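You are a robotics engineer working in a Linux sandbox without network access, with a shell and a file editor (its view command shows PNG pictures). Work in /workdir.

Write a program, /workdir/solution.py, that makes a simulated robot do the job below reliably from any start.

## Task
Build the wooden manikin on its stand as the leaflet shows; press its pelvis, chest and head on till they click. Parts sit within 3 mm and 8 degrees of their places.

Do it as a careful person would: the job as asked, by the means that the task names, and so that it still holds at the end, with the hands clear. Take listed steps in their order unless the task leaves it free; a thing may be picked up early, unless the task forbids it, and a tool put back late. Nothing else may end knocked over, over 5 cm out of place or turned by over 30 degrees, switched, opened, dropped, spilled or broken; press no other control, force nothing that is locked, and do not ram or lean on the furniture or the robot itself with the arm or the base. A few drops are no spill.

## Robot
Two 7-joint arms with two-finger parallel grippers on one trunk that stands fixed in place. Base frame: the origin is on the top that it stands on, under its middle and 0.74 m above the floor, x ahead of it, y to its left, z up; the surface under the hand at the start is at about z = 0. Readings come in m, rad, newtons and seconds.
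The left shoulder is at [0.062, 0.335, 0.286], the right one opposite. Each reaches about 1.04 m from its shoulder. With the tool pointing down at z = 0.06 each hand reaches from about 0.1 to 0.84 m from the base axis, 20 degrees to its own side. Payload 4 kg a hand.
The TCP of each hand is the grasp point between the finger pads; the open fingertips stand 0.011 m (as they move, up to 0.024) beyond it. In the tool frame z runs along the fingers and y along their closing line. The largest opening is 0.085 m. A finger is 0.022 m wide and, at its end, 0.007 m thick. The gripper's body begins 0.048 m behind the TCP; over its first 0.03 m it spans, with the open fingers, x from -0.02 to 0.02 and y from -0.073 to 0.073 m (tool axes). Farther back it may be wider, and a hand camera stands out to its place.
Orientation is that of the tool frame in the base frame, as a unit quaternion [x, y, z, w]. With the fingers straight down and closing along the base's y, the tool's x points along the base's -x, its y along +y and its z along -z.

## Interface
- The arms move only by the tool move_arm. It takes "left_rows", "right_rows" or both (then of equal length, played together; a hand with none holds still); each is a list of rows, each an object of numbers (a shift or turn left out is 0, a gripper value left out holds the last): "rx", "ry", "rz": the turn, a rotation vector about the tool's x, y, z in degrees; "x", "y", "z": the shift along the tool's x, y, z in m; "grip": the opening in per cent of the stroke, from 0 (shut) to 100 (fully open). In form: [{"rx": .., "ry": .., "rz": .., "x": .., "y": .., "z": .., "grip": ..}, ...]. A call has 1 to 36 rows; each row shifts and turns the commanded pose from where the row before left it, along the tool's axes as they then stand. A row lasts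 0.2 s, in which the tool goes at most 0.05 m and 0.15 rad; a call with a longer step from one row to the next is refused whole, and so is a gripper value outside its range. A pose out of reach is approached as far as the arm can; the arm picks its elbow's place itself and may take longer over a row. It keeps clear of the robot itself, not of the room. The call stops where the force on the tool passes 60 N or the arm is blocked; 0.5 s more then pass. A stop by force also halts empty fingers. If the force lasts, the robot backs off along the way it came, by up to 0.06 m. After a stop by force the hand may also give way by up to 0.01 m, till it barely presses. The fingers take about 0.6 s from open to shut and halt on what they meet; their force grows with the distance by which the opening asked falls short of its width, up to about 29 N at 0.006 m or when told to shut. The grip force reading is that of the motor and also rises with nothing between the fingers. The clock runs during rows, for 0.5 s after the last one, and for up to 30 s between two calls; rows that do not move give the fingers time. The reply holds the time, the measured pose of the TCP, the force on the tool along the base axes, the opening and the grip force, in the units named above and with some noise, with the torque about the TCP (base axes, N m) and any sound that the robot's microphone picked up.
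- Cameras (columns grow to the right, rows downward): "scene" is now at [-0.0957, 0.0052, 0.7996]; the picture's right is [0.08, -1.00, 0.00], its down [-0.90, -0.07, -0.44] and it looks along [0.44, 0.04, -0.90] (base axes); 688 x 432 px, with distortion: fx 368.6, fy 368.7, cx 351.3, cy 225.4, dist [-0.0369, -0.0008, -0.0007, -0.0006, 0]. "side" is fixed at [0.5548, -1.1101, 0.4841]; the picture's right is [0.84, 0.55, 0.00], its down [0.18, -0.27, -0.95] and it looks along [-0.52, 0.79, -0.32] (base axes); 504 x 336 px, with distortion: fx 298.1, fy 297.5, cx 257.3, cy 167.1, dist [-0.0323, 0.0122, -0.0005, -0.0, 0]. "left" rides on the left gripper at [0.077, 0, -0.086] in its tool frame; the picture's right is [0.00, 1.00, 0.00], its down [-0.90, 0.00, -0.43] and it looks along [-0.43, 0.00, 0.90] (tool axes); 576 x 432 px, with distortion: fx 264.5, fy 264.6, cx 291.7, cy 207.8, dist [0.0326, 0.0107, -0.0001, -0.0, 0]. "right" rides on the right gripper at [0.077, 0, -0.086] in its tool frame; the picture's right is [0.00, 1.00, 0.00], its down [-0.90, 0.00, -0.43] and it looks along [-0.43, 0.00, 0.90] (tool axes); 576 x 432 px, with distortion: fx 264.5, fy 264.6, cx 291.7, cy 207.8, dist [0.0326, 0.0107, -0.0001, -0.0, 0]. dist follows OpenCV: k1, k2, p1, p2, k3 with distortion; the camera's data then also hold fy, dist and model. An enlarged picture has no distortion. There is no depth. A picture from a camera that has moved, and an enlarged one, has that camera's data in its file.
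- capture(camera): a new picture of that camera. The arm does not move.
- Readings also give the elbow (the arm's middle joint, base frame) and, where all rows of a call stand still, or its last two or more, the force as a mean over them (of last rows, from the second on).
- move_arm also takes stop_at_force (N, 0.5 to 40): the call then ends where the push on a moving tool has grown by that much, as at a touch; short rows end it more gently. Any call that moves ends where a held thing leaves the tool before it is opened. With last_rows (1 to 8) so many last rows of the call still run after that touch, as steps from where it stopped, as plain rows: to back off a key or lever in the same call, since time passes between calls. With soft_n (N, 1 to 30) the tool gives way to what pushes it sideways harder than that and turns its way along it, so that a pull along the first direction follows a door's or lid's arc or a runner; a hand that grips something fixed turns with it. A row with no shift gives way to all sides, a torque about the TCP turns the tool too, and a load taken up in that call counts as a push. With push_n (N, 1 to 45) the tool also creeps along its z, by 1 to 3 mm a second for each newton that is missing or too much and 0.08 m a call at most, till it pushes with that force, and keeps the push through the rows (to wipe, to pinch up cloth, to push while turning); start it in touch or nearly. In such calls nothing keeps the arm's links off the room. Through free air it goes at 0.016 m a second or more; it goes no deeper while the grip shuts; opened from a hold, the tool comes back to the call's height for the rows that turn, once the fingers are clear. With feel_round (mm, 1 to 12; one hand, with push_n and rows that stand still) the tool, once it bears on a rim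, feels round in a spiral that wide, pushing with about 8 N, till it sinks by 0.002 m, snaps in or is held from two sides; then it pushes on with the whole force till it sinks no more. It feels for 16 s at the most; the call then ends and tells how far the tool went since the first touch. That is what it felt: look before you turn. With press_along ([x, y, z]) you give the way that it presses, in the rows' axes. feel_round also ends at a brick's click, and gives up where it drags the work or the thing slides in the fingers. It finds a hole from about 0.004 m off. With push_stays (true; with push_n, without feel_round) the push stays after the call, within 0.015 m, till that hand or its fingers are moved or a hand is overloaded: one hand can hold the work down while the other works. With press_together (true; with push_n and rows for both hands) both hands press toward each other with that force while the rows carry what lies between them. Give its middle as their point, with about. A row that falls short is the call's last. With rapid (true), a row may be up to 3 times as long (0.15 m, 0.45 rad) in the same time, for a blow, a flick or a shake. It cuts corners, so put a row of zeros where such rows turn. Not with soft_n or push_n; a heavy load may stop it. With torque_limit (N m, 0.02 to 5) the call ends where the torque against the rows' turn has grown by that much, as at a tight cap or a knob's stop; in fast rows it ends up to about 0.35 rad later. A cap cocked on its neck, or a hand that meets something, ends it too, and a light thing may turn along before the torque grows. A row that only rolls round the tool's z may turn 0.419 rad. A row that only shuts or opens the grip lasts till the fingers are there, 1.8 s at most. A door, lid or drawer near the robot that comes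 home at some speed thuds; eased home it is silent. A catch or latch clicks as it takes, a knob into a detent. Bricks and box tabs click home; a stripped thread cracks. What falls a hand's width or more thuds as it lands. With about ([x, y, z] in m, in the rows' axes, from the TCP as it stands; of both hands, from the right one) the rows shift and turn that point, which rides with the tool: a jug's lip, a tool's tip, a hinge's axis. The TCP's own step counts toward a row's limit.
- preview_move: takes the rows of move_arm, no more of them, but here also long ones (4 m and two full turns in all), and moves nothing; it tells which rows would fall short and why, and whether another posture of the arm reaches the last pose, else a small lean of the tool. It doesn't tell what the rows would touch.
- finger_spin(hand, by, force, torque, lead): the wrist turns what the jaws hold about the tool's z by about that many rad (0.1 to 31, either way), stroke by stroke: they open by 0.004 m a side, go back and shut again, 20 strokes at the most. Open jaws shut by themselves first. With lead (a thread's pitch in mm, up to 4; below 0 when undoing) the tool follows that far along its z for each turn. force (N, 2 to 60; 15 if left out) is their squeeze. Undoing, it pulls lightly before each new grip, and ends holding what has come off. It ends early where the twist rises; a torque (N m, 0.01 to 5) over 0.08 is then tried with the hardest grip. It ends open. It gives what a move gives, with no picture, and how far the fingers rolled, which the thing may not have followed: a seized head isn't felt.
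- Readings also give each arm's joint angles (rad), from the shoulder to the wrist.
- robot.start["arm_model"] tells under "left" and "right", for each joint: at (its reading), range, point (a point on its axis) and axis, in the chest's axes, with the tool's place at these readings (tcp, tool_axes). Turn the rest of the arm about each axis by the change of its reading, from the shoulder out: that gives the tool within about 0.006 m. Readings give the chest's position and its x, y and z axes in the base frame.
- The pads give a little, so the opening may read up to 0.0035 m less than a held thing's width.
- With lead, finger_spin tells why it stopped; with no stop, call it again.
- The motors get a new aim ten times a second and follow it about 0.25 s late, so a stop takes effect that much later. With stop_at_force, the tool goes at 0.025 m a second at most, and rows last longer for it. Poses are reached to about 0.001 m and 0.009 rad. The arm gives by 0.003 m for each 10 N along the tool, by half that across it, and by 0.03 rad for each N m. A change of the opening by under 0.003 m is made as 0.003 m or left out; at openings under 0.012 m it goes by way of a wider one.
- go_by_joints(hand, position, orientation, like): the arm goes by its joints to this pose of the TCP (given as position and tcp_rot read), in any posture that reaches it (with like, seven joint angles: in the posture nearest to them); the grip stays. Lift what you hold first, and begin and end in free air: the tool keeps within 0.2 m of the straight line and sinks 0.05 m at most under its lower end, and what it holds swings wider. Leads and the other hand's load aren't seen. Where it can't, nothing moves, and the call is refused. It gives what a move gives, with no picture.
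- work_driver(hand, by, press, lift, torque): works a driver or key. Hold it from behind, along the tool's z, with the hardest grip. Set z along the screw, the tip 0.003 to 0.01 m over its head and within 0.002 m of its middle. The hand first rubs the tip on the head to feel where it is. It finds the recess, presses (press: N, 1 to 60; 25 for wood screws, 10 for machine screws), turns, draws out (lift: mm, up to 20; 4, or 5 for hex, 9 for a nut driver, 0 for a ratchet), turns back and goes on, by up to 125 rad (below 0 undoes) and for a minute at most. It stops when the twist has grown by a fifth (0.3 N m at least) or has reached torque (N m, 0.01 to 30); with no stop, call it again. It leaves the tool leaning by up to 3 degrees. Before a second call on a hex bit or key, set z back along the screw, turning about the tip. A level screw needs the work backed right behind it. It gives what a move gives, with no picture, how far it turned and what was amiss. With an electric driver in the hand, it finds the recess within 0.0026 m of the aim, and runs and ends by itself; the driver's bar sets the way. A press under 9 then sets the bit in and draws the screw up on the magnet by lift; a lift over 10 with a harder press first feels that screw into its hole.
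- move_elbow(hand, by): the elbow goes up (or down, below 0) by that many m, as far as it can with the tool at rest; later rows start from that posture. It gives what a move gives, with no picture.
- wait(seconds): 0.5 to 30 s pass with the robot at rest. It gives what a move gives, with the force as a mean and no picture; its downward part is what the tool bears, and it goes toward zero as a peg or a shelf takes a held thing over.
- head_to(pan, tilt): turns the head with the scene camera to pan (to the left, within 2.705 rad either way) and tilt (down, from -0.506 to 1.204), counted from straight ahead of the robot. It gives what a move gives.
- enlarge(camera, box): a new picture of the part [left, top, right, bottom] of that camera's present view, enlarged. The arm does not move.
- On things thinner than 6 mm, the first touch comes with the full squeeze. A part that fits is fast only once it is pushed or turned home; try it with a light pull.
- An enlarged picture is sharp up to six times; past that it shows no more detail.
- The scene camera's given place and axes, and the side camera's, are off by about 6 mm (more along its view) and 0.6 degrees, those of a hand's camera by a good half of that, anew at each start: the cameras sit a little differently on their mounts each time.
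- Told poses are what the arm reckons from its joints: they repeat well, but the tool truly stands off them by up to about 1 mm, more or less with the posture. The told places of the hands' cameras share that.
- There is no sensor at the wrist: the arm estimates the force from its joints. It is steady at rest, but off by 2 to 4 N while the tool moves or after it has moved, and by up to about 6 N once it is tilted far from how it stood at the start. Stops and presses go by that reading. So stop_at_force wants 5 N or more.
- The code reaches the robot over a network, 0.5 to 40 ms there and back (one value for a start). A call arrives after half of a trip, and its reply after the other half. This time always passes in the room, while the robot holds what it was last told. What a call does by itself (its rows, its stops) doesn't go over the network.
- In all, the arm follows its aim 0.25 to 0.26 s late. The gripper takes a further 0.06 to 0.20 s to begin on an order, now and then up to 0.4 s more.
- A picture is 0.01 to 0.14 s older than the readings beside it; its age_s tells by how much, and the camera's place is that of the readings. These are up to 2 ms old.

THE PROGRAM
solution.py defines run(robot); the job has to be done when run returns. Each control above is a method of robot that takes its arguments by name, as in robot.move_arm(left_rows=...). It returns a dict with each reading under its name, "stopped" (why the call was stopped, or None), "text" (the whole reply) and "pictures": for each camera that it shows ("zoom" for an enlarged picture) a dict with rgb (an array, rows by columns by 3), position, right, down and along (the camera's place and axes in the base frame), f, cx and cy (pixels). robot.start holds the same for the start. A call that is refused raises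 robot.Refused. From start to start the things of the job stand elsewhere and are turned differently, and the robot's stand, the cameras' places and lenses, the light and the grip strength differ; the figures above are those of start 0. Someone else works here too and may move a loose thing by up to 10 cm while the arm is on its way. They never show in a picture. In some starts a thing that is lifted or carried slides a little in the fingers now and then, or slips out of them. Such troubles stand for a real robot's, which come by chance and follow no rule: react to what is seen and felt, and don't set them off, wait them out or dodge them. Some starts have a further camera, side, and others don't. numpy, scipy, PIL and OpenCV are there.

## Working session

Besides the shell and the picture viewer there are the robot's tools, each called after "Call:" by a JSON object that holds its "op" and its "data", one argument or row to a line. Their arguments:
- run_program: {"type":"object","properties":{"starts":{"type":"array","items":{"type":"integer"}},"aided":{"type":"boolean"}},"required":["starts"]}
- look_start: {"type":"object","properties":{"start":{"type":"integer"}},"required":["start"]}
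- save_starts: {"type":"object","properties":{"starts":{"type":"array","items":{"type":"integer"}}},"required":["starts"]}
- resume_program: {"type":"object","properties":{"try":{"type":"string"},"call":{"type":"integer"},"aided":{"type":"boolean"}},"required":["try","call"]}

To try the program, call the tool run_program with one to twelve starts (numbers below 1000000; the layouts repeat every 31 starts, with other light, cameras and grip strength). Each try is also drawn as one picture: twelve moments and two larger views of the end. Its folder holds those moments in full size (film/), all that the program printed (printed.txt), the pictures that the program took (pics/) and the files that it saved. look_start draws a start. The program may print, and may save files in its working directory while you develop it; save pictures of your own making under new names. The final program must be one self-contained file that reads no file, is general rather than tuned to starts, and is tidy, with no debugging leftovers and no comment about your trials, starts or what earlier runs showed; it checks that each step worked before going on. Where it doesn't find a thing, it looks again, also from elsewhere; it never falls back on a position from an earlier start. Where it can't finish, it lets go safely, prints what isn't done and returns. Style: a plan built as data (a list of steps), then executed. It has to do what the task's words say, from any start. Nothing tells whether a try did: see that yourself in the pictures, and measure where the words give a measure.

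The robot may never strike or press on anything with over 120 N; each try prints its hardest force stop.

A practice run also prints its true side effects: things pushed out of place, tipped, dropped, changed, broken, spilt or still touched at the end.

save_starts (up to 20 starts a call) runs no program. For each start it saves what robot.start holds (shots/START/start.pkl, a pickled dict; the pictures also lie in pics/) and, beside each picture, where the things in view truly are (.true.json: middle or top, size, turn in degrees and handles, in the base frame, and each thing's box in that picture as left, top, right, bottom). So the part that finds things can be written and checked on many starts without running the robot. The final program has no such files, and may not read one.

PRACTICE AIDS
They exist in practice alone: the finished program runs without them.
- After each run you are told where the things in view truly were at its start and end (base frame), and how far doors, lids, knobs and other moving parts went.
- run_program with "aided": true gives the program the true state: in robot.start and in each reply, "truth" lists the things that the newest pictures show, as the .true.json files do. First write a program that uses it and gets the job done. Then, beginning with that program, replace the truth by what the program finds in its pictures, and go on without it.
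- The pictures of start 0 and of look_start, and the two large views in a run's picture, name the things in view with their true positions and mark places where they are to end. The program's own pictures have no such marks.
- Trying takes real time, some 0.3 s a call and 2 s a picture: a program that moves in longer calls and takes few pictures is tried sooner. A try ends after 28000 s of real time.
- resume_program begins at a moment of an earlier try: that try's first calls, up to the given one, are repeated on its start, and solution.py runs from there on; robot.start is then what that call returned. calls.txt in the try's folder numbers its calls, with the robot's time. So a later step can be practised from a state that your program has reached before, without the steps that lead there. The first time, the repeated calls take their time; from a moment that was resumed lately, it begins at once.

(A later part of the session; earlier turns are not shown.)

```bash
cd /workdir; cat dev/c_vision.py dev/d_survey.py
```

```text
from b_shapes import *


# ---------------------------------------------------------------- measuring in pictures

@dataclass(eq=False)
class Body:
    """A thing of some kind at a pose."""
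    kind: Kind
    pose: np.ndarray

    @property
    def middle(self):
        return place(self.pose, self.kind.middle)

    @property
    def skin(self):
        return apply(self.pose, self.kind.skin)


def told_pose(picture):
    axes = np.c_[picture["right"], picture["down"], picture["along"]]
    return frame(Rotation.from_matrix(axes).as_matrix(), picture["position"])


def sample(image, pixels):
    pixels = np.asarray(pixels, np.float32)
    return cv2.remap(image, pixels[..., 0], pixels[..., 1], cv2.INTER_LINEAR, borderMode=cv2.BORDER_REPLICATE)


def hidden(eye, points, balls, margin=0.0015):
    """Which points lie behind one of the spheres, as seen from the eye."""
    to, radii = balls[:, :3] - eye, balls[:, 3] + margin
    outside = norm(to) > radii + 0.01
    to, radii = to[outside], radii[outside]
    along = unit(points - eye) @ to.T
    crossed = np.sum(to ** 2, 1) - along ** 2 < radii ** 2
    return (crossed & (along > 0) & (along - radii < norm(points - eye)[:, None])).any(1)


class View:
    """An undistorted picture, where it was taken from, and the spheres that may have stood in its way."""

    def __init__(self, picture, pose, tint, screens):
        self.rgb, self.focal, self.centre = picture["rgb"], picture["f"], np.array([picture["cx"], picture["cy"]])
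        self.pose, self.tint, self.screens = pose, tint, screens
        self.size = np.array(self.rgb.shape[1::-1])

    @property
    def channels(self):
        return cv2.split(cv2.GaussianBlur(self.rgb.astype(np.float32), (0, 0), 0.8))

    @cached_property
    def light(self):
        return np.log(sum(self.channels) / 3 + 8)

    @property
    def hues(self):
        """Red against blue and red against green, counted from the table's colour."""
        red, green, blue = (np.log(channel + 8) for channel in self.channels)
        return red - blue - np.float32(self.tint[0]), red - green - np.float32(self.tint[1])

    @cached_property
    def wood(self):
        glare = np.clip((self.channels[0] - 225) / 25, 0, 1)
        return np.clip((self.hues[0] * (1 + glare) - 0.12) / 0.32, 0, 1)

    @cached_property
    def warmth(self):
        red, _, blue = self.channels
        return red - blue * np.float32(np.exp(self.tint[0] + 0.05))

    @cached_property
    def open(self):
        """1 where the robot does not block the view of the table."""
        pixels = np.stack(np.meshgrid(*(np.linspace(0, n - 1, n // 6) for n in self.size)), -1)
        rays = np.c_[(pixels.reshape(-1, 2) - self.centre) / self.focal, np.ones(pixels.size // 2)] @ self.pose[:3, :3].T
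        eye = self.pose[:3, 3]
        blocked = hidden(eye, eye + rays * (eye[2] / np.maximum(-rays[:, 2:], 0.05)), self.screens, 0.003)
        blocked = cv2.resize(blocked.reshape(pixels.shape[:2]).astype(np.float32), tuple(self.size))
        return (blocked < 0.05).astype(np.float32)

    def within(self, pose):
        """The same view in the axes of a pose."""
        view, back = copy(self), inverse(pose)
        view.pose, view.screens = back @ self.pose, np.c_[apply(back, self.screens[:, :3]), self.screens[:, 3]]
        return view

    def project(self, points):
        local = apply(inverse(self.pose), points)
        return local[..., :2] / np.maximum(local[..., 2:], 0.01) * self.focal + self.centre

    def shows(self, points, border=5):
        pixels = self.project(points)
        return ((pixels > border) & (pixels < self.size - 1 - border)).all(-1)

    def pixel_size(self, point):
        return abs(place(inverse(self.pose), point)[2]) / self.focal

    def flatten(self, image, grid, height):
        """The image as it lies on a level plane; 0 outside the picture."""
        camera = np.array([[self.focal, 0, self.centre[0]], [0, self.focal, self.centre[1]], [0, 0, 1]])
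        plane = np.array([[0, grid.step, grid.low[0]], [grid.step, 0, grid.low[1]], [0, 0, height], [0, 0, 1]])
        return cv2.warpPerspective(image, camera @ inverse(self.pose)[:3] @ plane, grid.shape[::-1],
                                   flags=cv2.INTER_LINEAR | cv2.WARP_INVERSE_MAP)

    def silhouette(self, bodies):
        mask = np.zeros(self.rgb.shape[:2], np.uint8)
        for body in bodies:
            if self.shows(body.middle[None], -body.kind.radius / self.pixel_size(body.middle))[0]:
                for piece in body.kind.pieces:
                    hull = cv2.convexHull(self.project(apply(body.pose, piece)).astype(np.float32))
                    cv2.fillConvexPoly(mask, np.round(hull * 16).astype(np.int32), 1, shift=4)
        return mask


class Grid:
    """A level raster: rows run along x, columns along y."""

    def __init__(self, low, high, step):
        self.low, self.step = np.array(low[:2]), step
        self.shape = tuple(int(n) + 1 for n in (np.array(high[:2]) - self.low) / step)

    def point(self, cells):
        return self.low + np.asarray(cells) * self.step


def outline(view, body, covered):
    """Points of a part's outline and their outward normals in the picture, where no wood lies beside them."""
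    points, normals = [], []
    spacing = max(2.5, 0.0008 / view.pixel_size(body.middle))
    for piece in body.kind.pieces:
        corners = apply(body.pose, piece)
        pixels = view.project(corners)
        ring = cv2.convexHull(pixels.astype(np.float32), returnPoints=False)[:, 0]
        ring = np.r_[ring, ring[0]]
        sides = np.diff(pixels[ring], axis=0)
        run = np.r_[0, np.cumsum(norm(sides))]
        at = np.arange(spacing / 2, min(run[-1], 4000), spacing)
        side = np.searchsorted(run, at) - 1
        share = ((at - run[side]) / (run[side + 1] - run[side]))[:, None]
        points.append(corners[ring[side]] * (1 - share) + corners[ring[side + 1]] * share)
        normals.append(unit(sides[side])[:, ::-1] * (1, -1))
    points, normals = np.concatenate(points), np.concatenate(normals)
    if not len(points):
        return points, normals
    beside = view.project(points)[:, None] + normals[:, None] * np.array([2.5, 5])[:, None]
    free = sample(covered | view.silhouette([body]), beside).max(1) == 0
    return points[free], normals[free]


def wood_edges(view, pixels, normals, reach):
    """How far along each normal the wood ends, and whether it does so within reach."""
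    steps = np.arange(-reach - 5, reach + 6)
    probes = pixels[:, None] + steps[:, None] * normals[:, None]
    wood, warmth = sample(view.wood, probes), sample(view.warmth, probes)
    drop, slope = wood[:, 3:-7] - wood[:, 7:-3], warmth[:, :-2] - warmth[:, 2:]
    each = np.arange(len(pixels))
    rough = np.argmax(drop - 0.25 * np.abs(steps[5:-5]) / reach, 1)
    near = rough[:, None] + np.arange(1, 8)
    best = near[each, np.argmax(slope[each[:, None], near], 1)]
    before, peak, after = (slope[each, best + i] for i in (-1, 0, 1))
    fine = np.clip(0.5 * (before - after) / np.minimum(before - 2 * peak + after, -1e-6), -1, 1)
    return steps[best + 1] + fine, (drop[each, rough] > 0.4) & (peak > 3)


def mark_outline(view, stand, covered):
    """Points and normals of the two white soles drawn on the stand, where no part lies on them."""
    points = apply(stand.pose, SOLE_MARKS)
    pixels = view.project(points)
    normals = unit(np.roll(pixels, -1, 1) - np.roll(pixels, 1, 1))[..., ::-1] * (1, -1)
    free = sample(cv2.dilate(covered, np.ones((7, 7), np.uint8)), pixels) == 0
    return points[free], normals[free]


def white_lines(view, pixels, normals, reach):
    """How far along each normal a thin bright line lies, and whether there is one within reach."""
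    flank = 8
    steps = np.arange(-2 * reach - flank, 2 * reach + flank + 1) / 2
    light = sample(view.light, pixels[:, None] + steps[:, None] * normals[:, None])
    ridge = light[:, flank:-flank] - np.maximum(light[:, :-2 * flank], light[:, 2 * flank:])
    each, best, height = np.arange(len(pixels)), ridge.argmax(1) + flank, ridge.max(1)
    around = best[:, None] + np.arange(-flank, flank + 1)
    weight = np.maximum(light[each[:, None], around] - (light[each, best] - 0.6 * height)[:, None], 1e-9)
    return np.sum(weight * steps[around], 1) / weight.sum(1), height > 0.15


def spread(shift_mm, turn_deg):
    return np.r_[np.broadcast_to(shift_mm, 3) * MM, np.broadcast_to(turn_deg, 3) * DEG]


@dataclass
class Fit:
    bodies: list
    views: list
    counts: np.ndarray          # outline points in sight, for each view and body
    hits: np.ndarray            # those of them that lie on an edge in the picture
    covariance: np.ndarray

    def support(self, index=0):
        return self.hits[:, index].sum() / max(self.counts[:, index].sum(), 1)

    def doubt(self, point):
        """How unsure it is where the first body's point lies beside the second body, the worst way along the level."""
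        rate = np.hstack([sign * np.c_[np.eye(3), np.cross(point - body.pose[:3, 3], np.eye(3))] for sign, body in zip((1, -1), self.bodies)])[:2]
        return np.sqrt(np.linalg.eigvalsh(rate @ self.covariance[:12, :12] @ rate.T)[-1])


def fit(views, bodies, spreads, others=(), reach=0.004, rounds=7):
    """Moves the bodies, and each camera a little, till their outlines lie on the edges in the pictures."""
    now, cameras = [copy(body) for body in bodies], [copy(view) for view in views]
    prior = 1 / np.concatenate(list(spreads) + [spread(0.7, 0.08)] * len(views)) ** 2
    covered = [view.silhouette(others) for view in views]
    counts, hits = np.zeros((2, len(views), len(bodies)))
    for width in np.geomspace(reach, 0.0008, rounds - 1).tolist() + [0.0008]:
        moved = np.concatenate([offset(a.pose, b.pose) for a, b in zip(now + cameras, list(bodies) + list(views))])
        square, pull = np.diag(prior), -prior * moved
        for v, view in enumerate(cameras):
            for b, body in enumerate(now):
                trace, search = (mark_outline, white_lines) if body.kind is STAND else (outline, wood_edges)
                beside = [other for other in now if other is not body and other.kind is not STAND]
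                points, normals = trace(view, body, covered[v] | view.silhouette(beside))
                seen = view.shows(points) & ~hidden(view.pose[:3, 3], points, view.screens)
                points, normals, counts[v, b], hits[v, b] = points[seen], normals[seen], seen.sum(), 0
                if len(points) < 4:
                    continue
                pixel = view.pixel_size(body.middle)
                span = int(np.clip(width / pixel, 2, 60))
                gaps, found = search(views[v], view.project(points), normals, span)
                hits[v, b] = np.sum(found & (np.abs(gaps) < max(1.0, 0.0004 / pixel)))
                scale = max(0.5, 0.00012 / pixel, span / 5)
                weights = found / (1 + (gaps / scale) ** 2) / (2 * scale) ** 2
                local = apply(inverse(view.pose), points)
                slope = np.c_[normals, -np.sum(normals * local[:, :2], 1) / local[:, 2]] * view.focal / local[:, 2:]
                slope = slope @ view.pose[:3, :3].T
                rate = np.c_[slope, np.cross(points - body.pose[:3, 3], slope),
                             -slope, -np.cross(points - view.pose[:3, 3], slope)]
                columns = np.r_[6 * b + np.arange(6), 6 * (len(bodies) + v) + np.arange(6)]
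                square[np.ix_(columns, columns)] += rate.T @ (rate * weights[:, None])
                pull[columns] += rate.T @ (weights * gaps)
        for thing, step in zip(now + cameras, np.linalg.solve(square, pull).reshape(-1, 6)):
            thing.pose = nudged(thing.pose, step)
    return Fit(now, cameras, counts, hits, np.linalg.inv(square))


def match_marks(view, guess, turns):
    """The stand's pose from its white soles, looked for within 3 cm of a guess; None if they aren't there."""
    grid = Grid(guess[:3, 3] - 0.075, guess[:3, 3] + 0.075, 0.0005)
    ridges = cv2.morphologyEx(view.flatten(view.light, grid, STAND_HEIGHT), cv2.MORPH_TOPHAT, np.ones((7, 7), np.uint8))
    ridges = cv2.GaussianBlur(np.minimum(ridges, 0.5), (0, 0), 2)
    best = (0, None)
    for turn in turns:
        pose = frame(rot(EZ, turn) @ guess[:3, :3])
        pattern = np.zeros((181, 181), np.float32)
        cv2.polylines(pattern, np.round(apply(pose, SOLE_MARKS)[..., 1::-1] / grid.step + 90).astype(np.int32), True, 1, 2)
        scores = cv2.matchTemplate(ridges, cv2.GaussianBlur(pattern, (0, 0), 2), cv2.TM_CCOEFF_NORMED)
        if scores.max() > best[0]:
            pose[:3, 3] = *grid.point(np.array(np.unravel_index(scores.argmax(), scores.shape)) + 90), STAND_HEIGHT
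            best = (scores.max(), pose)
    if best[0] < 0.4:
        return None
    between = shift(SOLE_MARKS.mean((0, 1)))
    twins = best[1], best[1] @ between @ frame(rot(EZ, np.pi)) @ inverse(between)
    nearer = min(twins, key=lambda twin: norm(twin[:3, 3] - guess[:3, 3]) if len(turns) > 1 else 0)
    result = fit([view], [Body(STAND, nearer)], [spread(8, 2)], reach=0.003)
    return result.bodies[0].pose if result.support() > 0.6 and result.hits.sum() > 60 else None


def dark_discs(view, grid):
    """The likeliest places of the stand: dark discs of its size with a brighter ring round them."""
    light = view.flatten(view.light, grid, STAND_HEIGHT)
    known = view.flatten(view.open, grid, STAND_HEIGHT) > 0.99
    span = np.arange(-18, 19) * grid.step
    radius = np.hypot(*np.meshgrid(span, span))

    def mean(image, patch):
        return cv2.filter2D(image.astype(np.float32), -1, (patch / patch.sum()).astype(np.float32))

    disc, ring = radius < STAND_RADIUS - 0.004, (radius > STAND_RADIUS + 0.004) & (radius < STAND_RADIUS + 0.016)
    contrast = (mean(light, ring) - mean(light, disc)) * (mean(known, disc | ring) > 0.97)
    peaks = np.argwhere((contrast == ndimage.maximum_filter(contrast, 15)) & (contrast > 0.2))
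    return grid.point(peaks[np.argsort(-contrast[tuple(peaks.T)])[:4]])
from c_vision import *


# ---------------------------------------------------------------- finding the parts

def turn_onto(a, b):
    """The least rotation that takes direction a to b."""
    across = np.cross(a, b)
    return rot(unit(across) if norm(across) > 1e-9 else unit(np.cross(a, EX + 0.1 * EY)), angle_between(a, b))


def layers(views, image_of, without=()):
    """For each view an image and its weight, which is nil where the robot or a known part is in the way."""
    weights = [view.open * (1 - cv2.dilate(view.silhouette(without), np.ones((5, 5), np.uint8))) for view in views]
    return [(view, cv2.merge([image_of(view) * weight, weight])) for view, weight in zip(views, weights)]


def blend(stack, grid, height):
    """The mean of such images on a level plane; it fades where fewer than three views show the place."""
    total = sum(view.flatten(image, grid, height) for view, image in stack)
    return total[..., 0] / np.maximum(total[..., 1], 2.4)


def find_boards(views, grid, parts):
    """The green peg boards as boxes, and points of their short pegs and their thick post."""
    green = blend(layers(views, lambda view: np.minimum(view.hues[1], 0.05), parts), grid, BOARD_HEIGHT) < -0.08
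    green = cv2.morphologyEx(green.astype(np.uint8), cv2.MORPH_OPEN, np.ones((5, 5), np.uint8))
    boxes, inside = [], np.zeros(grid.shape, np.uint8)
    for contour in cv2.findContours(green, cv2.RETR_EXTERNAL, cv2.CHAIN_APPROX_SIMPLE)[0]:
        middle, size, angle = cv2.minAreaRect(contour[:, 0, ::-1].astype(np.float32))
        if 0.01 < cv2.contourArea(contour) * grid.step ** 2 < 0.06:
            boxes.append((frame(rot(EZ, angle * DEG), (*grid.point(middle), 0)), np.r_[np.array(size) * grid.step / 2 + 0.001, BOARD_HEIGHT]))
            cv2.fillConvexPoly(inside, np.int32(cv2.boxPoints((middle, np.array(size) - 8, angle))[:, ::-1]), 1)
    brown = blend(layers(views, lambda view: np.minimum(view.hues[1] + 0.15, 0.25), parts), grid, BOARD_HEIGHT + 0.004)
    labels, count = ndimage.label((brown > 0.14) & (inside > 0))
    points = [np.zeros((0, 3))]
    for spots in (grid.point(np.argwhere(labels == i + 1)) for i in range(count)):
        top = 0.028 if 22 < len(spots) < 90 else 0.007
        points += [np.c_[spots, np.full(len(spots), BOARD_HEIGHT + height)] for height in np.arange(top, 0, -0.0035)]
    return boxes, np.concatenate(points)


def find_leaflet(views, stand):
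    """The leaflet behind the stand as a leaning box, by its bright lower edge; None if that doesn't show."""
    grid = Grid(stand.pose[:3, 3] + (0.13, -0.4, 0), stand.pose[:3, 3] + (0.37, 0.4, 0), 0.002)
    rises = []
    for view in views:
        light, known = view.flatten(view.light, grid, 0), view.flatten(view.open, grid, 0) > 0.99
        known = known[4:] & known[:-4]
        rises.append([np.clip(light[4:] - light[:-4], -0.3, 0.3) * known, known])
    rise, count = np.sum(rises, 0)
    rise, best = np.float32(rise / np.maximum(count, 1)), (0.07, None)
    for yaw in np.arange(-14, 14.1, 0.5) * DEG:
        span = np.arange(-100, 101)
        line = np.zeros((53, 201), np.float32)
        line[np.round(26 - span * np.tan(yaw)).astype(int), span + 100] = 1 / 201
        scores = cv2.matchTemplate(rise, line, cv2.TM_CCORR)
        if scores.max() > best[0]:
            foot = grid.point(np.array(np.unravel_index(scores.argmax(), scores.shape)) + (28, 100))
            best = scores.max(), frame(rot(EZ, yaw) @ rot(EY, 19.5 * DEG), (*foot, 0))
    return None if best[1] is None else (best[1] @ shift((0.1, 0, 0.137)), np.array([0.105, 0.23, 0.15]))


class Hull:
    """The cells over the table that look like wood in all views, the known parts left aside."""

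    def __init__(self, views, grid, known):
        self.grid, stack = grid, layers(views, lambda view: view.wood, known)
        self.value = np.stack([np.clip(100 * blend(stack, grid, (level + 0.5) * grid.step) - 75, -30, 10).astype(np.int8)
                               for level in range(52)], -1)

    def points(self, cells):
        return np.c_[self.grid.point(cells[:, :2]), (cells[:, 2] + 0.5) * self.grid.step]

    def lumps(self):
        """The cells of each connected lump that stands on something."""
        labels, _ = ndimage.label(self.value > 0)
        found = [np.argwhere(labels[box] == i + 1) + [side.start for side in box]
                 for i, box in enumerate(ndimage.find_objects(labels)) if box[2].start < 12]
        return sorted((cells for cells in found if len(cells) > 15), key=len, reverse=True)

    def guesses(self, cells, kinds):
        """Ways in which parts might lie within a lump, the best first."""
        low, high = cells.min(0) - (30, 30, 0), cells.max(0) + (31, 31, 0)
        block = np.full((*(high - low)[:2], 60), -30, np.int8)
        a, b = np.maximum(low[:2], 0), np.minimum(high[:2], self.grid.shape)
        block[a[0] - low[0]:b[0] - low[0], a[1] - low[1]:b[1] - low[1], :52] = self.value[a[0]:b[0], a[1]:b[1]]
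        spots = np.unique(cells[:, :2], axis=0) - low[:2]
        spots = spots[::1 + len(spots) // 2000]
        spots = np.concatenate([np.c_[spots, np.full(len(spots), lift)] for lift in (0, 4, 7)])
        strides = np.array(block.strides)
        starts = spots @ strides
        found = []
        for kind in kinds:
            if len(cells) * self.grid.step ** 3 < 0.4 * kind.volume:
                continue
            for down in kind.rests:
                lying = turn_onto(down, -EZ)
                heights = (kind.corners - kind.middle) @ lying[2]
                if np.ptp(heights) > (high[2] + 6) * self.grid.step:
                    continue
                yaws = np.arange(0, 360, 10) if down[2] > -0.999 else np.arange(0, 360 / (kind.turns or 360), 10)
                turns = rot(EZ, yaws * DEG) @ lying
                points = (kind.core - kind.middle) @ np.swapaxes(turns, 1, 2) - heights.min() * EZ
                shifts = np.floor(points / self.grid.step + (0.5, 0.5, 0)).astype(int) @ strides
                scores = np.array([block.take(starts + each[:, None], mode="clip").sum(0, np.int16) for each in shifts])
                best = scores.max(1)
                for _ in range(2):
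                    i = best.argmax()
                    if best[i] > 0:
                        spot = spots[scores[i].argmax()]
                        middle = np.r_[self.grid.point(spot[:2] + low[:2]), spot[2] * self.grid.step - heights.min()]
                        found.append((best[i], Body(kind, frame(turns[i], middle - turns[i] @ kind.middle))))
                    best[np.abs(wrap((yaws - yaws[i]) * DEG)) < 100 * DEG] = 0
        return sorted(found, key=lambda guess: -guess[0])


def slack_at_rest(body):
    """How far a part that lies about may be from a rough guess."""
    return spread(3, (1, 1, 15) if body.pose[2, 2] > 0.999 else 15)


def seeing(views, body):
    """The views that show most of a part."""
    points = apply(body.pose, body.kind.core[::4])
    shares = np.array([np.mean(view.shows(points) & ~hidden(view.pose[:3, 3], points, view.screens)) for view in views])
    return [views[i] for i in np.argsort(-shares)[:8] if shares[i] > 0.4]


def identify(views, guesses, others):
    """The best fit of several guesses at one part, or None if the pictures bear none of them out."""
    best = (0.55, None)
    for guess in guesses:
        result = fit(seeing(views, guess), [guess], [slack_at_rest(guess)], others, 0.004, 6)
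        merit = result.support() + 0.03 * (guess.pose[2, 2] > 0.999)
        if merit > best[0] and result.hits.sum() > 60:
            best = merit, result
    return best[1]


def find_parts(views, grid, wanted, known):
    """The parts of the wanted kinds that lie about, and points of whatever other wood is there."""
    found = []
    while True:
        hull, before = Hull(views, grid, known + found), len(found)
        lumps = hull.lumps()
        for cells in lumps:
            missing = [kind for kind in KINDS if wanted.count(kind) > sum(body.kind is kind for body in found)]
            guesses = hull.guesses(cells, missing)
            result = identify(views, [guess for score, guess in guesses[:8] if score > 0.6 * guesses[0][0]], known + found)
            if result is not None:
                found.append(result.bodies[0])
        if len(found) == before:
            return found, hull.points(np.concatenate([np.zeros((0, 3), int)] + lumps))
```

```bash
cd /workdir; cat dev/e_arm.py
```

```text
from d_survey import *


# ---------------------------------------------------------------- arms

class Trouble(Exception):
    """A step did not go as it should."""


class NoWay(Trouble):
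    """A move cannot be made, and nothing has been met."""


class Chain:
    """Kinematics of one arm, from the model that the robot gives."""

    def __init__(self, model, chest):
        self.low, self.high = np.array(model["range"]).T
        points, axes = apply(chest, model["point"]), unit(model["axis"]) @ chest[:3, :3].T
        self.points, self.axes = np.zeros((7, 3)), np.zeros((7, 3))
        undo = np.eye(4)
        for i, reading in enumerate(model["at"]):
            self.points[i], self.axes[i] = place(undo, points[i]), undo[:3, :3] @ axes[i]
            back = rot(axes[i], -reading)
            undo = undo @ frame(back, points[i] - back @ points[i])
        tool = frame(Rotation.from_matrix(np.array(model["tool_axes"]).T).as_matrix(), model["tcp"])
        self.tool = undo @ chest @ tool
        self.shoulder = np.r_[self.points[0, :2], self.points[1, 2]]
        self.upper, self.fore, self.wrist = np.diff(np.r_[self.points[[1, 3, 5], 2], self.tool[2, 3]])
        self.signs = np.sign(self.axes[:, 1] + self.axes[:, 2])

    def forward(self, q):
        """Tool poses, joint points and joint axes for a batch of postures."""
        pose = np.broadcast_to(np.eye(4), q.shape[:-1] + (4, 4))
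        points, axes = [], []
        for i in range(7):
            points.append(place(pose, self.points[i]))
            axes.append(pose[..., :3, :3] @ self.axes[i])
            turn = rot(self.axes[i], q[..., i])
            pose = pose @ frame(turn, self.points[i] - turn @ self.points[i])
        return pose @ self.tool, np.stack(points, -2), np.stack(axes, -2)

    def postures(self, tools, swivels):
        """Closed-form postures (poses, choices, 7) for the given elbow swivels; NaN where out of reach."""
        def split(m, sign):
            return (np.arctan2(sign * m[..., 1, 2], sign * m[..., 0, 2]), sign * np.arccos(np.clip(m[..., 2, 2], -1, 1)),
                    np.arctan2(sign * m[..., 2, 1], -sign * m[..., 2, 0]))
        reach = tools[:, :3, 3] - self.wrist * tools[:, :3, 2] - self.shoulder
        cosine = (norm(reach) ** 2 - self.upper ** 2 - self.fore ** 2) / (2 * self.upper * self.fore)
        elbow = np.where(np.abs(cosine) < 1, np.arccos(np.clip(cosine, -1, 1)), np.nan)
        lean = angle_between(reach, EZ) - np.arctan2(self.fore * np.sin(elbow), self.upper + self.fore * np.cos(elbow))
        upright = rot(EZ, np.arctan2(reach[:, 1], reach[:, 0])) @ rot(EY, lean)
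        upper = rot(unit(reach)[:, None], swivels) @ upright[:, None]
        wrist = np.swapaxes(upper @ rot(EY, elbow)[:, None], -1, -2) @ (tools[:, None, :3, :3] @ self.tool[:3, :3].T)
        elbow = np.broadcast_to(elbow[:, None], upper.shape[:2])
        found = [np.stack(split(upper, a) + (elbow,) + split(wrist, b), -1) for a in (1, -1) for b in (1, -1)]
        return np.concatenate(found, 1) * self.signs

    def solve(self, tools, q, rounds=3):
        """The postures next to q that reach the poses, and by how much they miss them."""
        for i in range(rounds + 1):
            now, points, axes = self.forward(q)
            spin = np.cross(now[..., :3, :3], tools[..., :3, :3], axis=-2).sum(-1) / 2
            miss = np.concatenate([tools[..., :3, 3] - now[..., :3, 3], 0.3 * spin], -1)
            if i == rounds:
                return q, norm(miss)
            rate = np.concatenate([np.cross(axes, now[..., None, :3, 3] - points), 0.3 * axes], -1)
            square = np.swapaxes(rate, -1, -2) @ rate + 1e-4 * np.eye(6)
            q = q + np.clip((rate @ np.linalg.solve(square, miss[..., None]))[..., 0], -0.4, 0.4)

    def slack(self, q):
        """How far the postures are from the nearest joint limit."""
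        return np.nan_to_num(np.minimum(q - self.low, self.high - q).min(-1), nan=-1)


class Obstacles:
    """What a moving arm must keep off: boxes (pose, half sizes), spheres and points."""

    def __init__(self, boxes, balls=np.zeros((0, 4)), points=np.zeros((0, 3))):
        self.boxes, self.balls, self.tree = boxes, balls, cKDTree(points, balanced_tree=False, compact_nodes=False)

    def plus(self, boxes=(), balls=np.zeros((0, 4))):
        more = copy(self)
        more.boxes, more.balls = self.boxes + list(boxes), np.concatenate([self.balls, balls])
        return more

    def gap(self, centres, radii, enough=0.03):
        """The least free distance round each set of spheres, counted up to what is enough."""
        flat = centres.reshape(-1, 3)
        radii = np.broadcast_to(radii, centres.shape[:-1]).ravel()
        near = np.empty(len(flat))
        for group, largest in ((radii <= 0.012, 0.012), (radii > 0.012, 0.06)):
            near[group] = self.tree.query(flat[group], eps=0.02, distance_upper_bound=largest + enough)[0]
        bound = radii.max() + enough
        low, high = flat.min(0) - bound, flat.max(0) + bound
        for pose, half in self.boxes:
            if (np.abs(pose[:3, 3] - (low + high) / 2) < np.abs(pose[:3, :3]) @ half + (high - low) / 2).all():
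                x, y, z = np.abs(pose[:3, :3].T @ (flat - pose[:3, 3]).T) - half[:, None]
                outside = np.sqrt(np.maximum(x, 0) ** 2 + np.maximum(y, 0) ** 2 + np.maximum(z, 0) ** 2)
                near = np.minimum(near, outside + np.minimum(np.maximum(np.maximum(x, y), z), 0))
        close = self.balls[((self.balls[:, :3] + self.balls[:, 3:] > low) & (self.balls[:, :3] - self.balls[:, 3:] < high)).all(1)]
        if len(close):
            near = np.minimum(near, (cdist(close[:, :3], flat) - close[:, 3:]).min(0))
        return np.minimum((near - radii).reshape(centres.shape[:-1]).min(-1), enough)

    def gap_at(self, tools, balls, enough=0.03):
        return self.gap(apply(tools, balls[..., :3]), balls[..., 3], enough)


class Link:
    """Calls the robot and keeps its latest readings."""

    def __init__(self, robot):
        self.robot, self.state = robot, dict(robot.start)
        self.clicks = 0

    def call(self, control, **arguments):
        try:
            reply = getattr(self.robot, control)(**arguments)
        except self.robot.Refused as refusal:
            raise NoWay(f"{control} was refused: {refusal}") from None
        self.state.update(reply)
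        self.clicks += any(sound in str(reply.get("heard")) for sound in ("snap", "click"))
        return reply


class Camera:
    """One of the robot's cameras."""

    def __init__(self, link, name):
        self.link, self.name, self.lens = link, name, link.robot.start["pictures"][name]
        self.size = np.array(self.lens["rgb"].shape[1::-1])
        self.tint = np.zeros(2)

    def box_round(self, pose, points, margin=8):
        """The part of the raw picture in which the points show, or None."""
        local = apply(inverse(pose), points)
        rays = local[:, :2] / np.maximum(local[:, 2:], 0.01)
        squares = np.minimum(np.sum(rays ** 2, 1, keepdims=True), 2)
        bend = np.ravel(self.lens.get("dist", (0, 0)))
        pixels = rays * (1 + bend[0] * squares + bend[1] * squares ** 2) * self.lens["f"] + (self.lens["cx"], self.lens["cy"])
        middle, half = (pixels.max(0) + pixels.min(0)) / 2, np.maximum(np.ptp(pixels, axis=0) / 2 + margin, self.size / 12)
        low, high = np.maximum(middle - half, 0), np.minimum(middle + half, self.size)
        return np.r_[low, high] if (high - low > 24).all() else None

    def halves(self):
        """The left and right part of the picture above the fingers."""
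        return np.array([(0, 0, 0.53, 0.57), (0.47, 0, 1, 0.57)]) * np.tile(self.size, 2)

    def enlarge(self, box):
        return self.link.call("enlarge", camera=self.name, box=[int(edge) for edge in box])["pictures"]["zoom"]


TOLD_MOUNT = frame(rot(EY, -np.arcsin(0.43)) @ rot(EZ, np.pi / 2), (0.077, 0, -0.086))
SWIVELS = np.arange(-60, 61, 15) * DEG
JOINT_WEIGHTS = np.array([1.0, 1.0, 0.8, 0.8, 0.5, 0.6, 0.35])
HOME = np.array([-1.2, -0.05, 0, 1.6, 0, 1.4, np.pi / 2])
READY = np.array([0.3, 0.3, 0, 1.7, 0, 1.1, np.pi / 2])
FULL_GAP = 0.085
HAND_BODY = np.array([ball for ball in hand_balls(FULL_GAP) if ball[3] > 0.012])
HAND_BULK = np.r_[HAND_BODY, [(0, 0, 0.005, 0.025), (0, 0, -0.04, 0.03)],
                  [(0, side * y, z, radius) for side in (1, -1) for y, z, radius in ((0.036, 0, 0.026), (0.045, -0.045, 0.034))]]


class Arm:
    """One arm with its gripper and camera."""

    def __init__(self, link, hand, rng):
        start = link.robot.start
        self.link, self.hand, self.rng = link, hand, rng
        self.chain = Chain(start["arm_model"][hand], frame(np.array(start["chest axes"]).T, start["chest position"]))
        self.camera, self.mount = Camera(link, hand), TOLD_MOUNT
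        self.column = np.array([(*self.chain.shoulder[:2], z, 0.05 if z < 0.2 else 0.06) for z in np.linspace(0, self.chain.shoulder[2], 12)])
        self.aim = self.pose        # the pose last asked for
        self.load = None            # the part in the fingers, posed in the tool's axes
        self.trail = []             # the poses that lead back to the free air
        self.stops = []             # the postures that it has come through

    def reading(self, name):
        return np.array(self.link.state[f"{self.hand}_{name}"])

    @property
    def pose(self):
        return frame(Rotation.from_quat(self.reading("tcp_rot")).as_matrix(), self.reading("position"))

    @property
    def joints(self):
        return self.reading("joint angles")

    @property
    def gap(self):
        return float(self.reading("finger_gap"))

    @property
    def force(self):
        return self.reading("contact_force")

    @property
    def carried(self):
        return Body(self.load.kind, self.pose @ self.load.pose)

    @property
    def holding(self):
        return self.load is not None and self.gap > 0.002

    def exact_pose(self):
        """The tool's pose by the camera's told place: a little off, but without noise, so good for small differences."""
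        return told_pose(self.link.call("capture", camera=self.hand)["pictures"][self.hand]) @ inverse(TOLD_MOUNT)

    # Where the arm's links are, and which postures serve.

    def tool_balls(self):
        balls = hand_balls(self.gap)
        return balls if self.load is None else np.concatenate([balls, carried_balls(self.load.kind, self.load.pose)])

    def link_balls(self, points):
        share = np.linspace(0, 1, 7)[:, None]
        return np.concatenate([points[..., None, a, :] * (1 - share) + points[..., None, a + 2, :] * share for a in (1, 3)], -2)

    def balls(self, joints=None, fine=False):
        """Spheres that cover the arm, as it stands or in another posture."""
        tool, points, _ = self.chain.forward(self.joints if joints is None else joints)
        hand, links = hand_balls(self.gap) if fine else HAND_BULK, self.link_balls(points)
        return np.concatenate([np.c_[apply(self.pose if joints is None else tool, hand[:, :3]), hand[:, 3]],
                               np.c_[links, np.full(len(links), 0.058)], self.column])

    def clearance(self, postures, obstacles, balls):
        tools, points, _ = self.chain.forward(postures)
        hand, links = apply(tools, balls[:, :3]), self.link_balls(points)
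        few = np.r_[np.flatnonzero(balls[:, 3] > 0.012), np.arange(0, len(balls), 6)]
        own = (norm(hand[:, few, None] - links[:, None, :7]) - balls[few, 3:] - 0.065).min((1, 2))
        return np.minimum.reduce([obstacles.gap(hand, balls[:, 3]), obstacles.gap(links[:, 4:], 0.06), own])

    def within_reach(self, tools):
        stretch = norm(place(tools, -self.chain.wrist * EZ) - self.chain.shoulder)
        return (stretch > 0.27) & (stretch < 0.73)

    def strain(self, postures):
        """How awkward the postures are."""
        return (0.4 * np.abs(postures[..., 2]) + 0.15 * np.abs(postures[..., 4])
                + 3 * np.maximum(0.35 - self.chain.slack(postures), 0) + 3 * np.maximum(0.6 - postures[..., 3], 0))

    def rough_postures(self, tools, near, swivels=SWIVELS, slack=0.1):
        """For each pose its closed-form postures and what they cost from near; inf for those that don't serve."""
        postures = self.chain.postures(tools, swivels)
        cost = self.strain(postures) + 0.3 * norm((postures - near) * JOINT_WEIGHTS)
        serves = (self.chain.slack(postures) > slack) & (np.abs(postures[..., 2]) < 1.9) & (postures[..., 3] > 0.35)
        return postures, np.where(serves, cost, np.inf)

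    def posture_for(self, tools, obstacles, margin, slack):
        """The best posture for the first pose from which the arm also reaches the others, or None."""
        postures, cost = (found[0] for found in self.rough_postures(tools[:1], READY, slack=slack))
        for index in np.argsort(cost)[:4]:
            if np.isfinite(cost[index]):
                first = self.chain.solve(tools[0], postures[index])[0]
                solved, miss = self.chain.solve(tools, np.tile(first, (len(tools), 1)), 5)
                if miss.max() < 0.001 and self.chain.slack(solved).min() > 0.7 * slack and solved[:, 3].min() > 0.3:
                    if self.clearance(solved, obstacles, HAND_BODY).min() > margin:
                        return first
        return None

    # Moves through free air.

    def route(self, goal, obstacles, direct=True):
        """Postures that lead to the goal, from a road map whose edges are checked as they are needed."""
        balls, ends = self.tool_balls(), np.array([self.joints, goal])
        room = self.clearance(ends, obstacles, balls)

        def clear(postures):
            needed = (room - 0.003 + 0.06 * cdist(postures * JOINT_WEIGHTS, ends * JOINT_WEIGHTS)).min(1)
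            return self.clearance(postures, obstacles, balls) > np.minimum(needed, 0.02)

        def passable(a, b):
            postures = np.linspace(a, b, int(np.abs(a - b) @ JOINT_WEIGHTS / 0.025) + 3)
            return all(clear(postures[first::3]).all() for first in range(3))

        if direct and passable(*ends):
            return [goal]
        for scatter in (0.15, 0.3, 0.5, 0.8):
            share = np.clip(self.rng.uniform(-0.2, 1.2, (200, 1)), 0, 1)
            nodes = ends[0] + share * (ends[1] - ends[0]) + self.rng.normal(0, scatter, (200, 7))
            nodes = np.concatenate([np.reshape(self.stops[-12:] * direct, (-1, 7)), nodes])
            nodes = np.concatenate([ends, nodes[(self.chain.slack(nodes) > 0.06) & clear(nodes)]])
            places = np.c_[nodes * JOINT_WEIGHTS, 4 * self.chain.forward(nodes)[0][:, :3, 3]]
            lengths, checked = cdist(places, places) + 0.2, {(0, 1): False}
            while len(checked) < 70:
                before = dijkstra(lengths, indices=0, return_predecessors=True)[1]
                path = [1]
                while path[0] > 0:
                    path.insert(0, before[path[0]])
                if path[0] < 0:
                    break
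                for a, b in zip(path, path[1:]):
                    if (a, b) not in checked:
                        checked[a, b] = passable(nodes[a], nodes[b])
                    if not checked[a, b]:
                        lengths[a, b] = lengths[b, a] = 0
                        break
                else:
                    return list(nodes[path[1:]])
        raise NoWay(f"the {self.hand} arm has no free way")

    def swing(self, start, goal, tool=None):
        """Goes along the straight line in the joints, in pieces that stay near a straight line in the room."""
        tools = self.chain.forward(np.linspace(start, goal, 21))[0]
        path = tools[:, :3, 3]
        if norm(path - np.linspace(path[0], path[-1], 21)).max() > 0.12 or path[:, 2].min() < path[[0, -1], 2].min() - 0.03:
            self.swing(start, (start + goal) / 2)
            return self.swing((start + goal) / 2, goal, tool)
        aim = tools[-1] if tool is None else tool
        reply = self.link.call("go_by_joints", hand=self.hand, position=aim[:3, 3].tolist(),
                               orientation=Rotation.from_matrix(aim[:3, :3]).as_quat().tolist(), like=goal.tolist())
        self.aim = aim
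        if reply["stopped"] or norm(self.pose[:3, 3] - self.aim[:3, 3]) > 0.01:
            self.aim = self.pose
            raise Trouble(f"the {self.hand} arm was stopped on its way: {reply['stopped']}")

    def travel(self, goal, obstacles, tool=None):
        """Goes to a posture through free air; where the robot refuses a leg of the way, it tries another way."""
        if np.abs(goal - self.joints).max() < 0.15 and tool is None:
            return
        for tries in range(5):
            stops = [self.joints] + self.route(goal, obstacles, direct=tries == 0)
            try:
                for i in range(1, len(stops)):
                    self.stops.append(stops[i - 1])
                    self.swing(stops[i - 1], stops[i], tool if i == len(stops) - 1 else None)
                return
            except NoWay:
                higher = raised(self.aim, 0.04)
                if obstacles.gap_at(higher, self.tool_balls()) > 0.02:
                    self.slide(higher, tolerance=0.05)
        raise NoWay(f"the {self.hand} arm finds no way")

    def visit(self, tools, costs, obstacles):
        """Goes to the cheapest of the poses that can be reached, and tells whether there was one."""
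        balls, failures = self.tool_balls(), 0
        postures, strain = self.rough_postures(tools, self.joints)
        costs = costs[:, None] + strain
        order = np.argsort(costs, axis=None)[:min(np.isfinite(costs).sum(), 4000)]
        for first in range(0, len(order), 200):
            which, choice = np.unravel_index(order[first:first + 200], costs.shape)
            free = self.clearance(postures[which, choice], obstacles, HAND_BULK) > 0.02
            for i, j in zip(which[free], choice[free]):
                if np.isfinite(costs[i, j]):
                    posture, miss = self.chain.solve(tools[i], postures[i, j])
                    if miss < 0.001 and self.chain.slack(posture) > 0.07 and self.clearance(posture[None], obstacles, balls)[0] > 0.02:
                        try:
                            self.travel(posture, obstacles, tools[i])
                            return True
                        except NoWay:
                            failures += 1
                            costs[norm((postures - posture) * JOINT_WEIGHTS) < 1.0] = np.inf
                            if failures == 3:
                                return False
        return False

    # Straight moves and the fingers.

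    def glide(self, *goals, step=0.012, rest=0, **options):
        """Goes along straight lines through the goals, and gives the reply."""
        rows = []
        for goal in goals:
            for pose in line_of(self.aim, goal, step, 4 * DEG):
                change, self.aim = inverse(self.aim) @ pose, pose
                values = np.r_[change[:3, 3], rot_vector(change[:3, :3]) / DEG]
                rows.append(dict(zip(("x", "y", "z", "rx", "ry", "rz"), values.tolist())))
        rows += [{"x": 0.0}] * rest
        for first in range(0, len(rows), 36):
            reply = self.link.call("move_arm", **{f"{self.hand}_rows": rows[first:first + 36]}, **options)
            if reply["stopped"]:
                self.aim = self.pose
                break
        return reply

    def slide(self, *goals, tolerance=0.003, **options):
        """A glide that must meet nothing."""
        for way in (goals, goals[-1:]):
            reply = self.glide(*way, **options)
            if not reply["stopped"] and norm(self.pose[:3, 3] - goals[-1][:3, 3]) < 0.003:
                return
            self.aim = self.pose
            if reply["stopped"] or norm(self.force) > 12:
                raise Trouble(f"the {self.hand} hand was stopped: {reply['stopped']}")
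        if norm(self.pose[:3, 3] - goals[-1][:3, 3]) > tolerance:
            raise Trouble(f"the {self.hand} hand falls short of its goal")

    def push(self, force, **options):
        """Bears on what the hand touches with so many newtons."""
        self.glide(rest=10, push_n=force, **options)
        self.aim = self.pose

    def grip(self, gap):
        share = float(np.clip(100 * gap / FULL_GAP, 0, 100))
        self.link.call("move_arm", **{f"{self.hand}_rows": [{"grip": share}, {"x": 0.0}]})

    def enter(self, *goals, **options):
        """A slide out of the free air, which can be retraced."""
        for goal in goals:
            self.trail.append(self.aim)
            self.slide(goal, **options)

    def withdraw(self, legs=None):
        """Retraces the trail, or so many legs of it."""
        for _ in range(legs or len(self.trail)):
            self.slide(self.trail[-1], tolerance=0.03)
            self.trail.pop()
```

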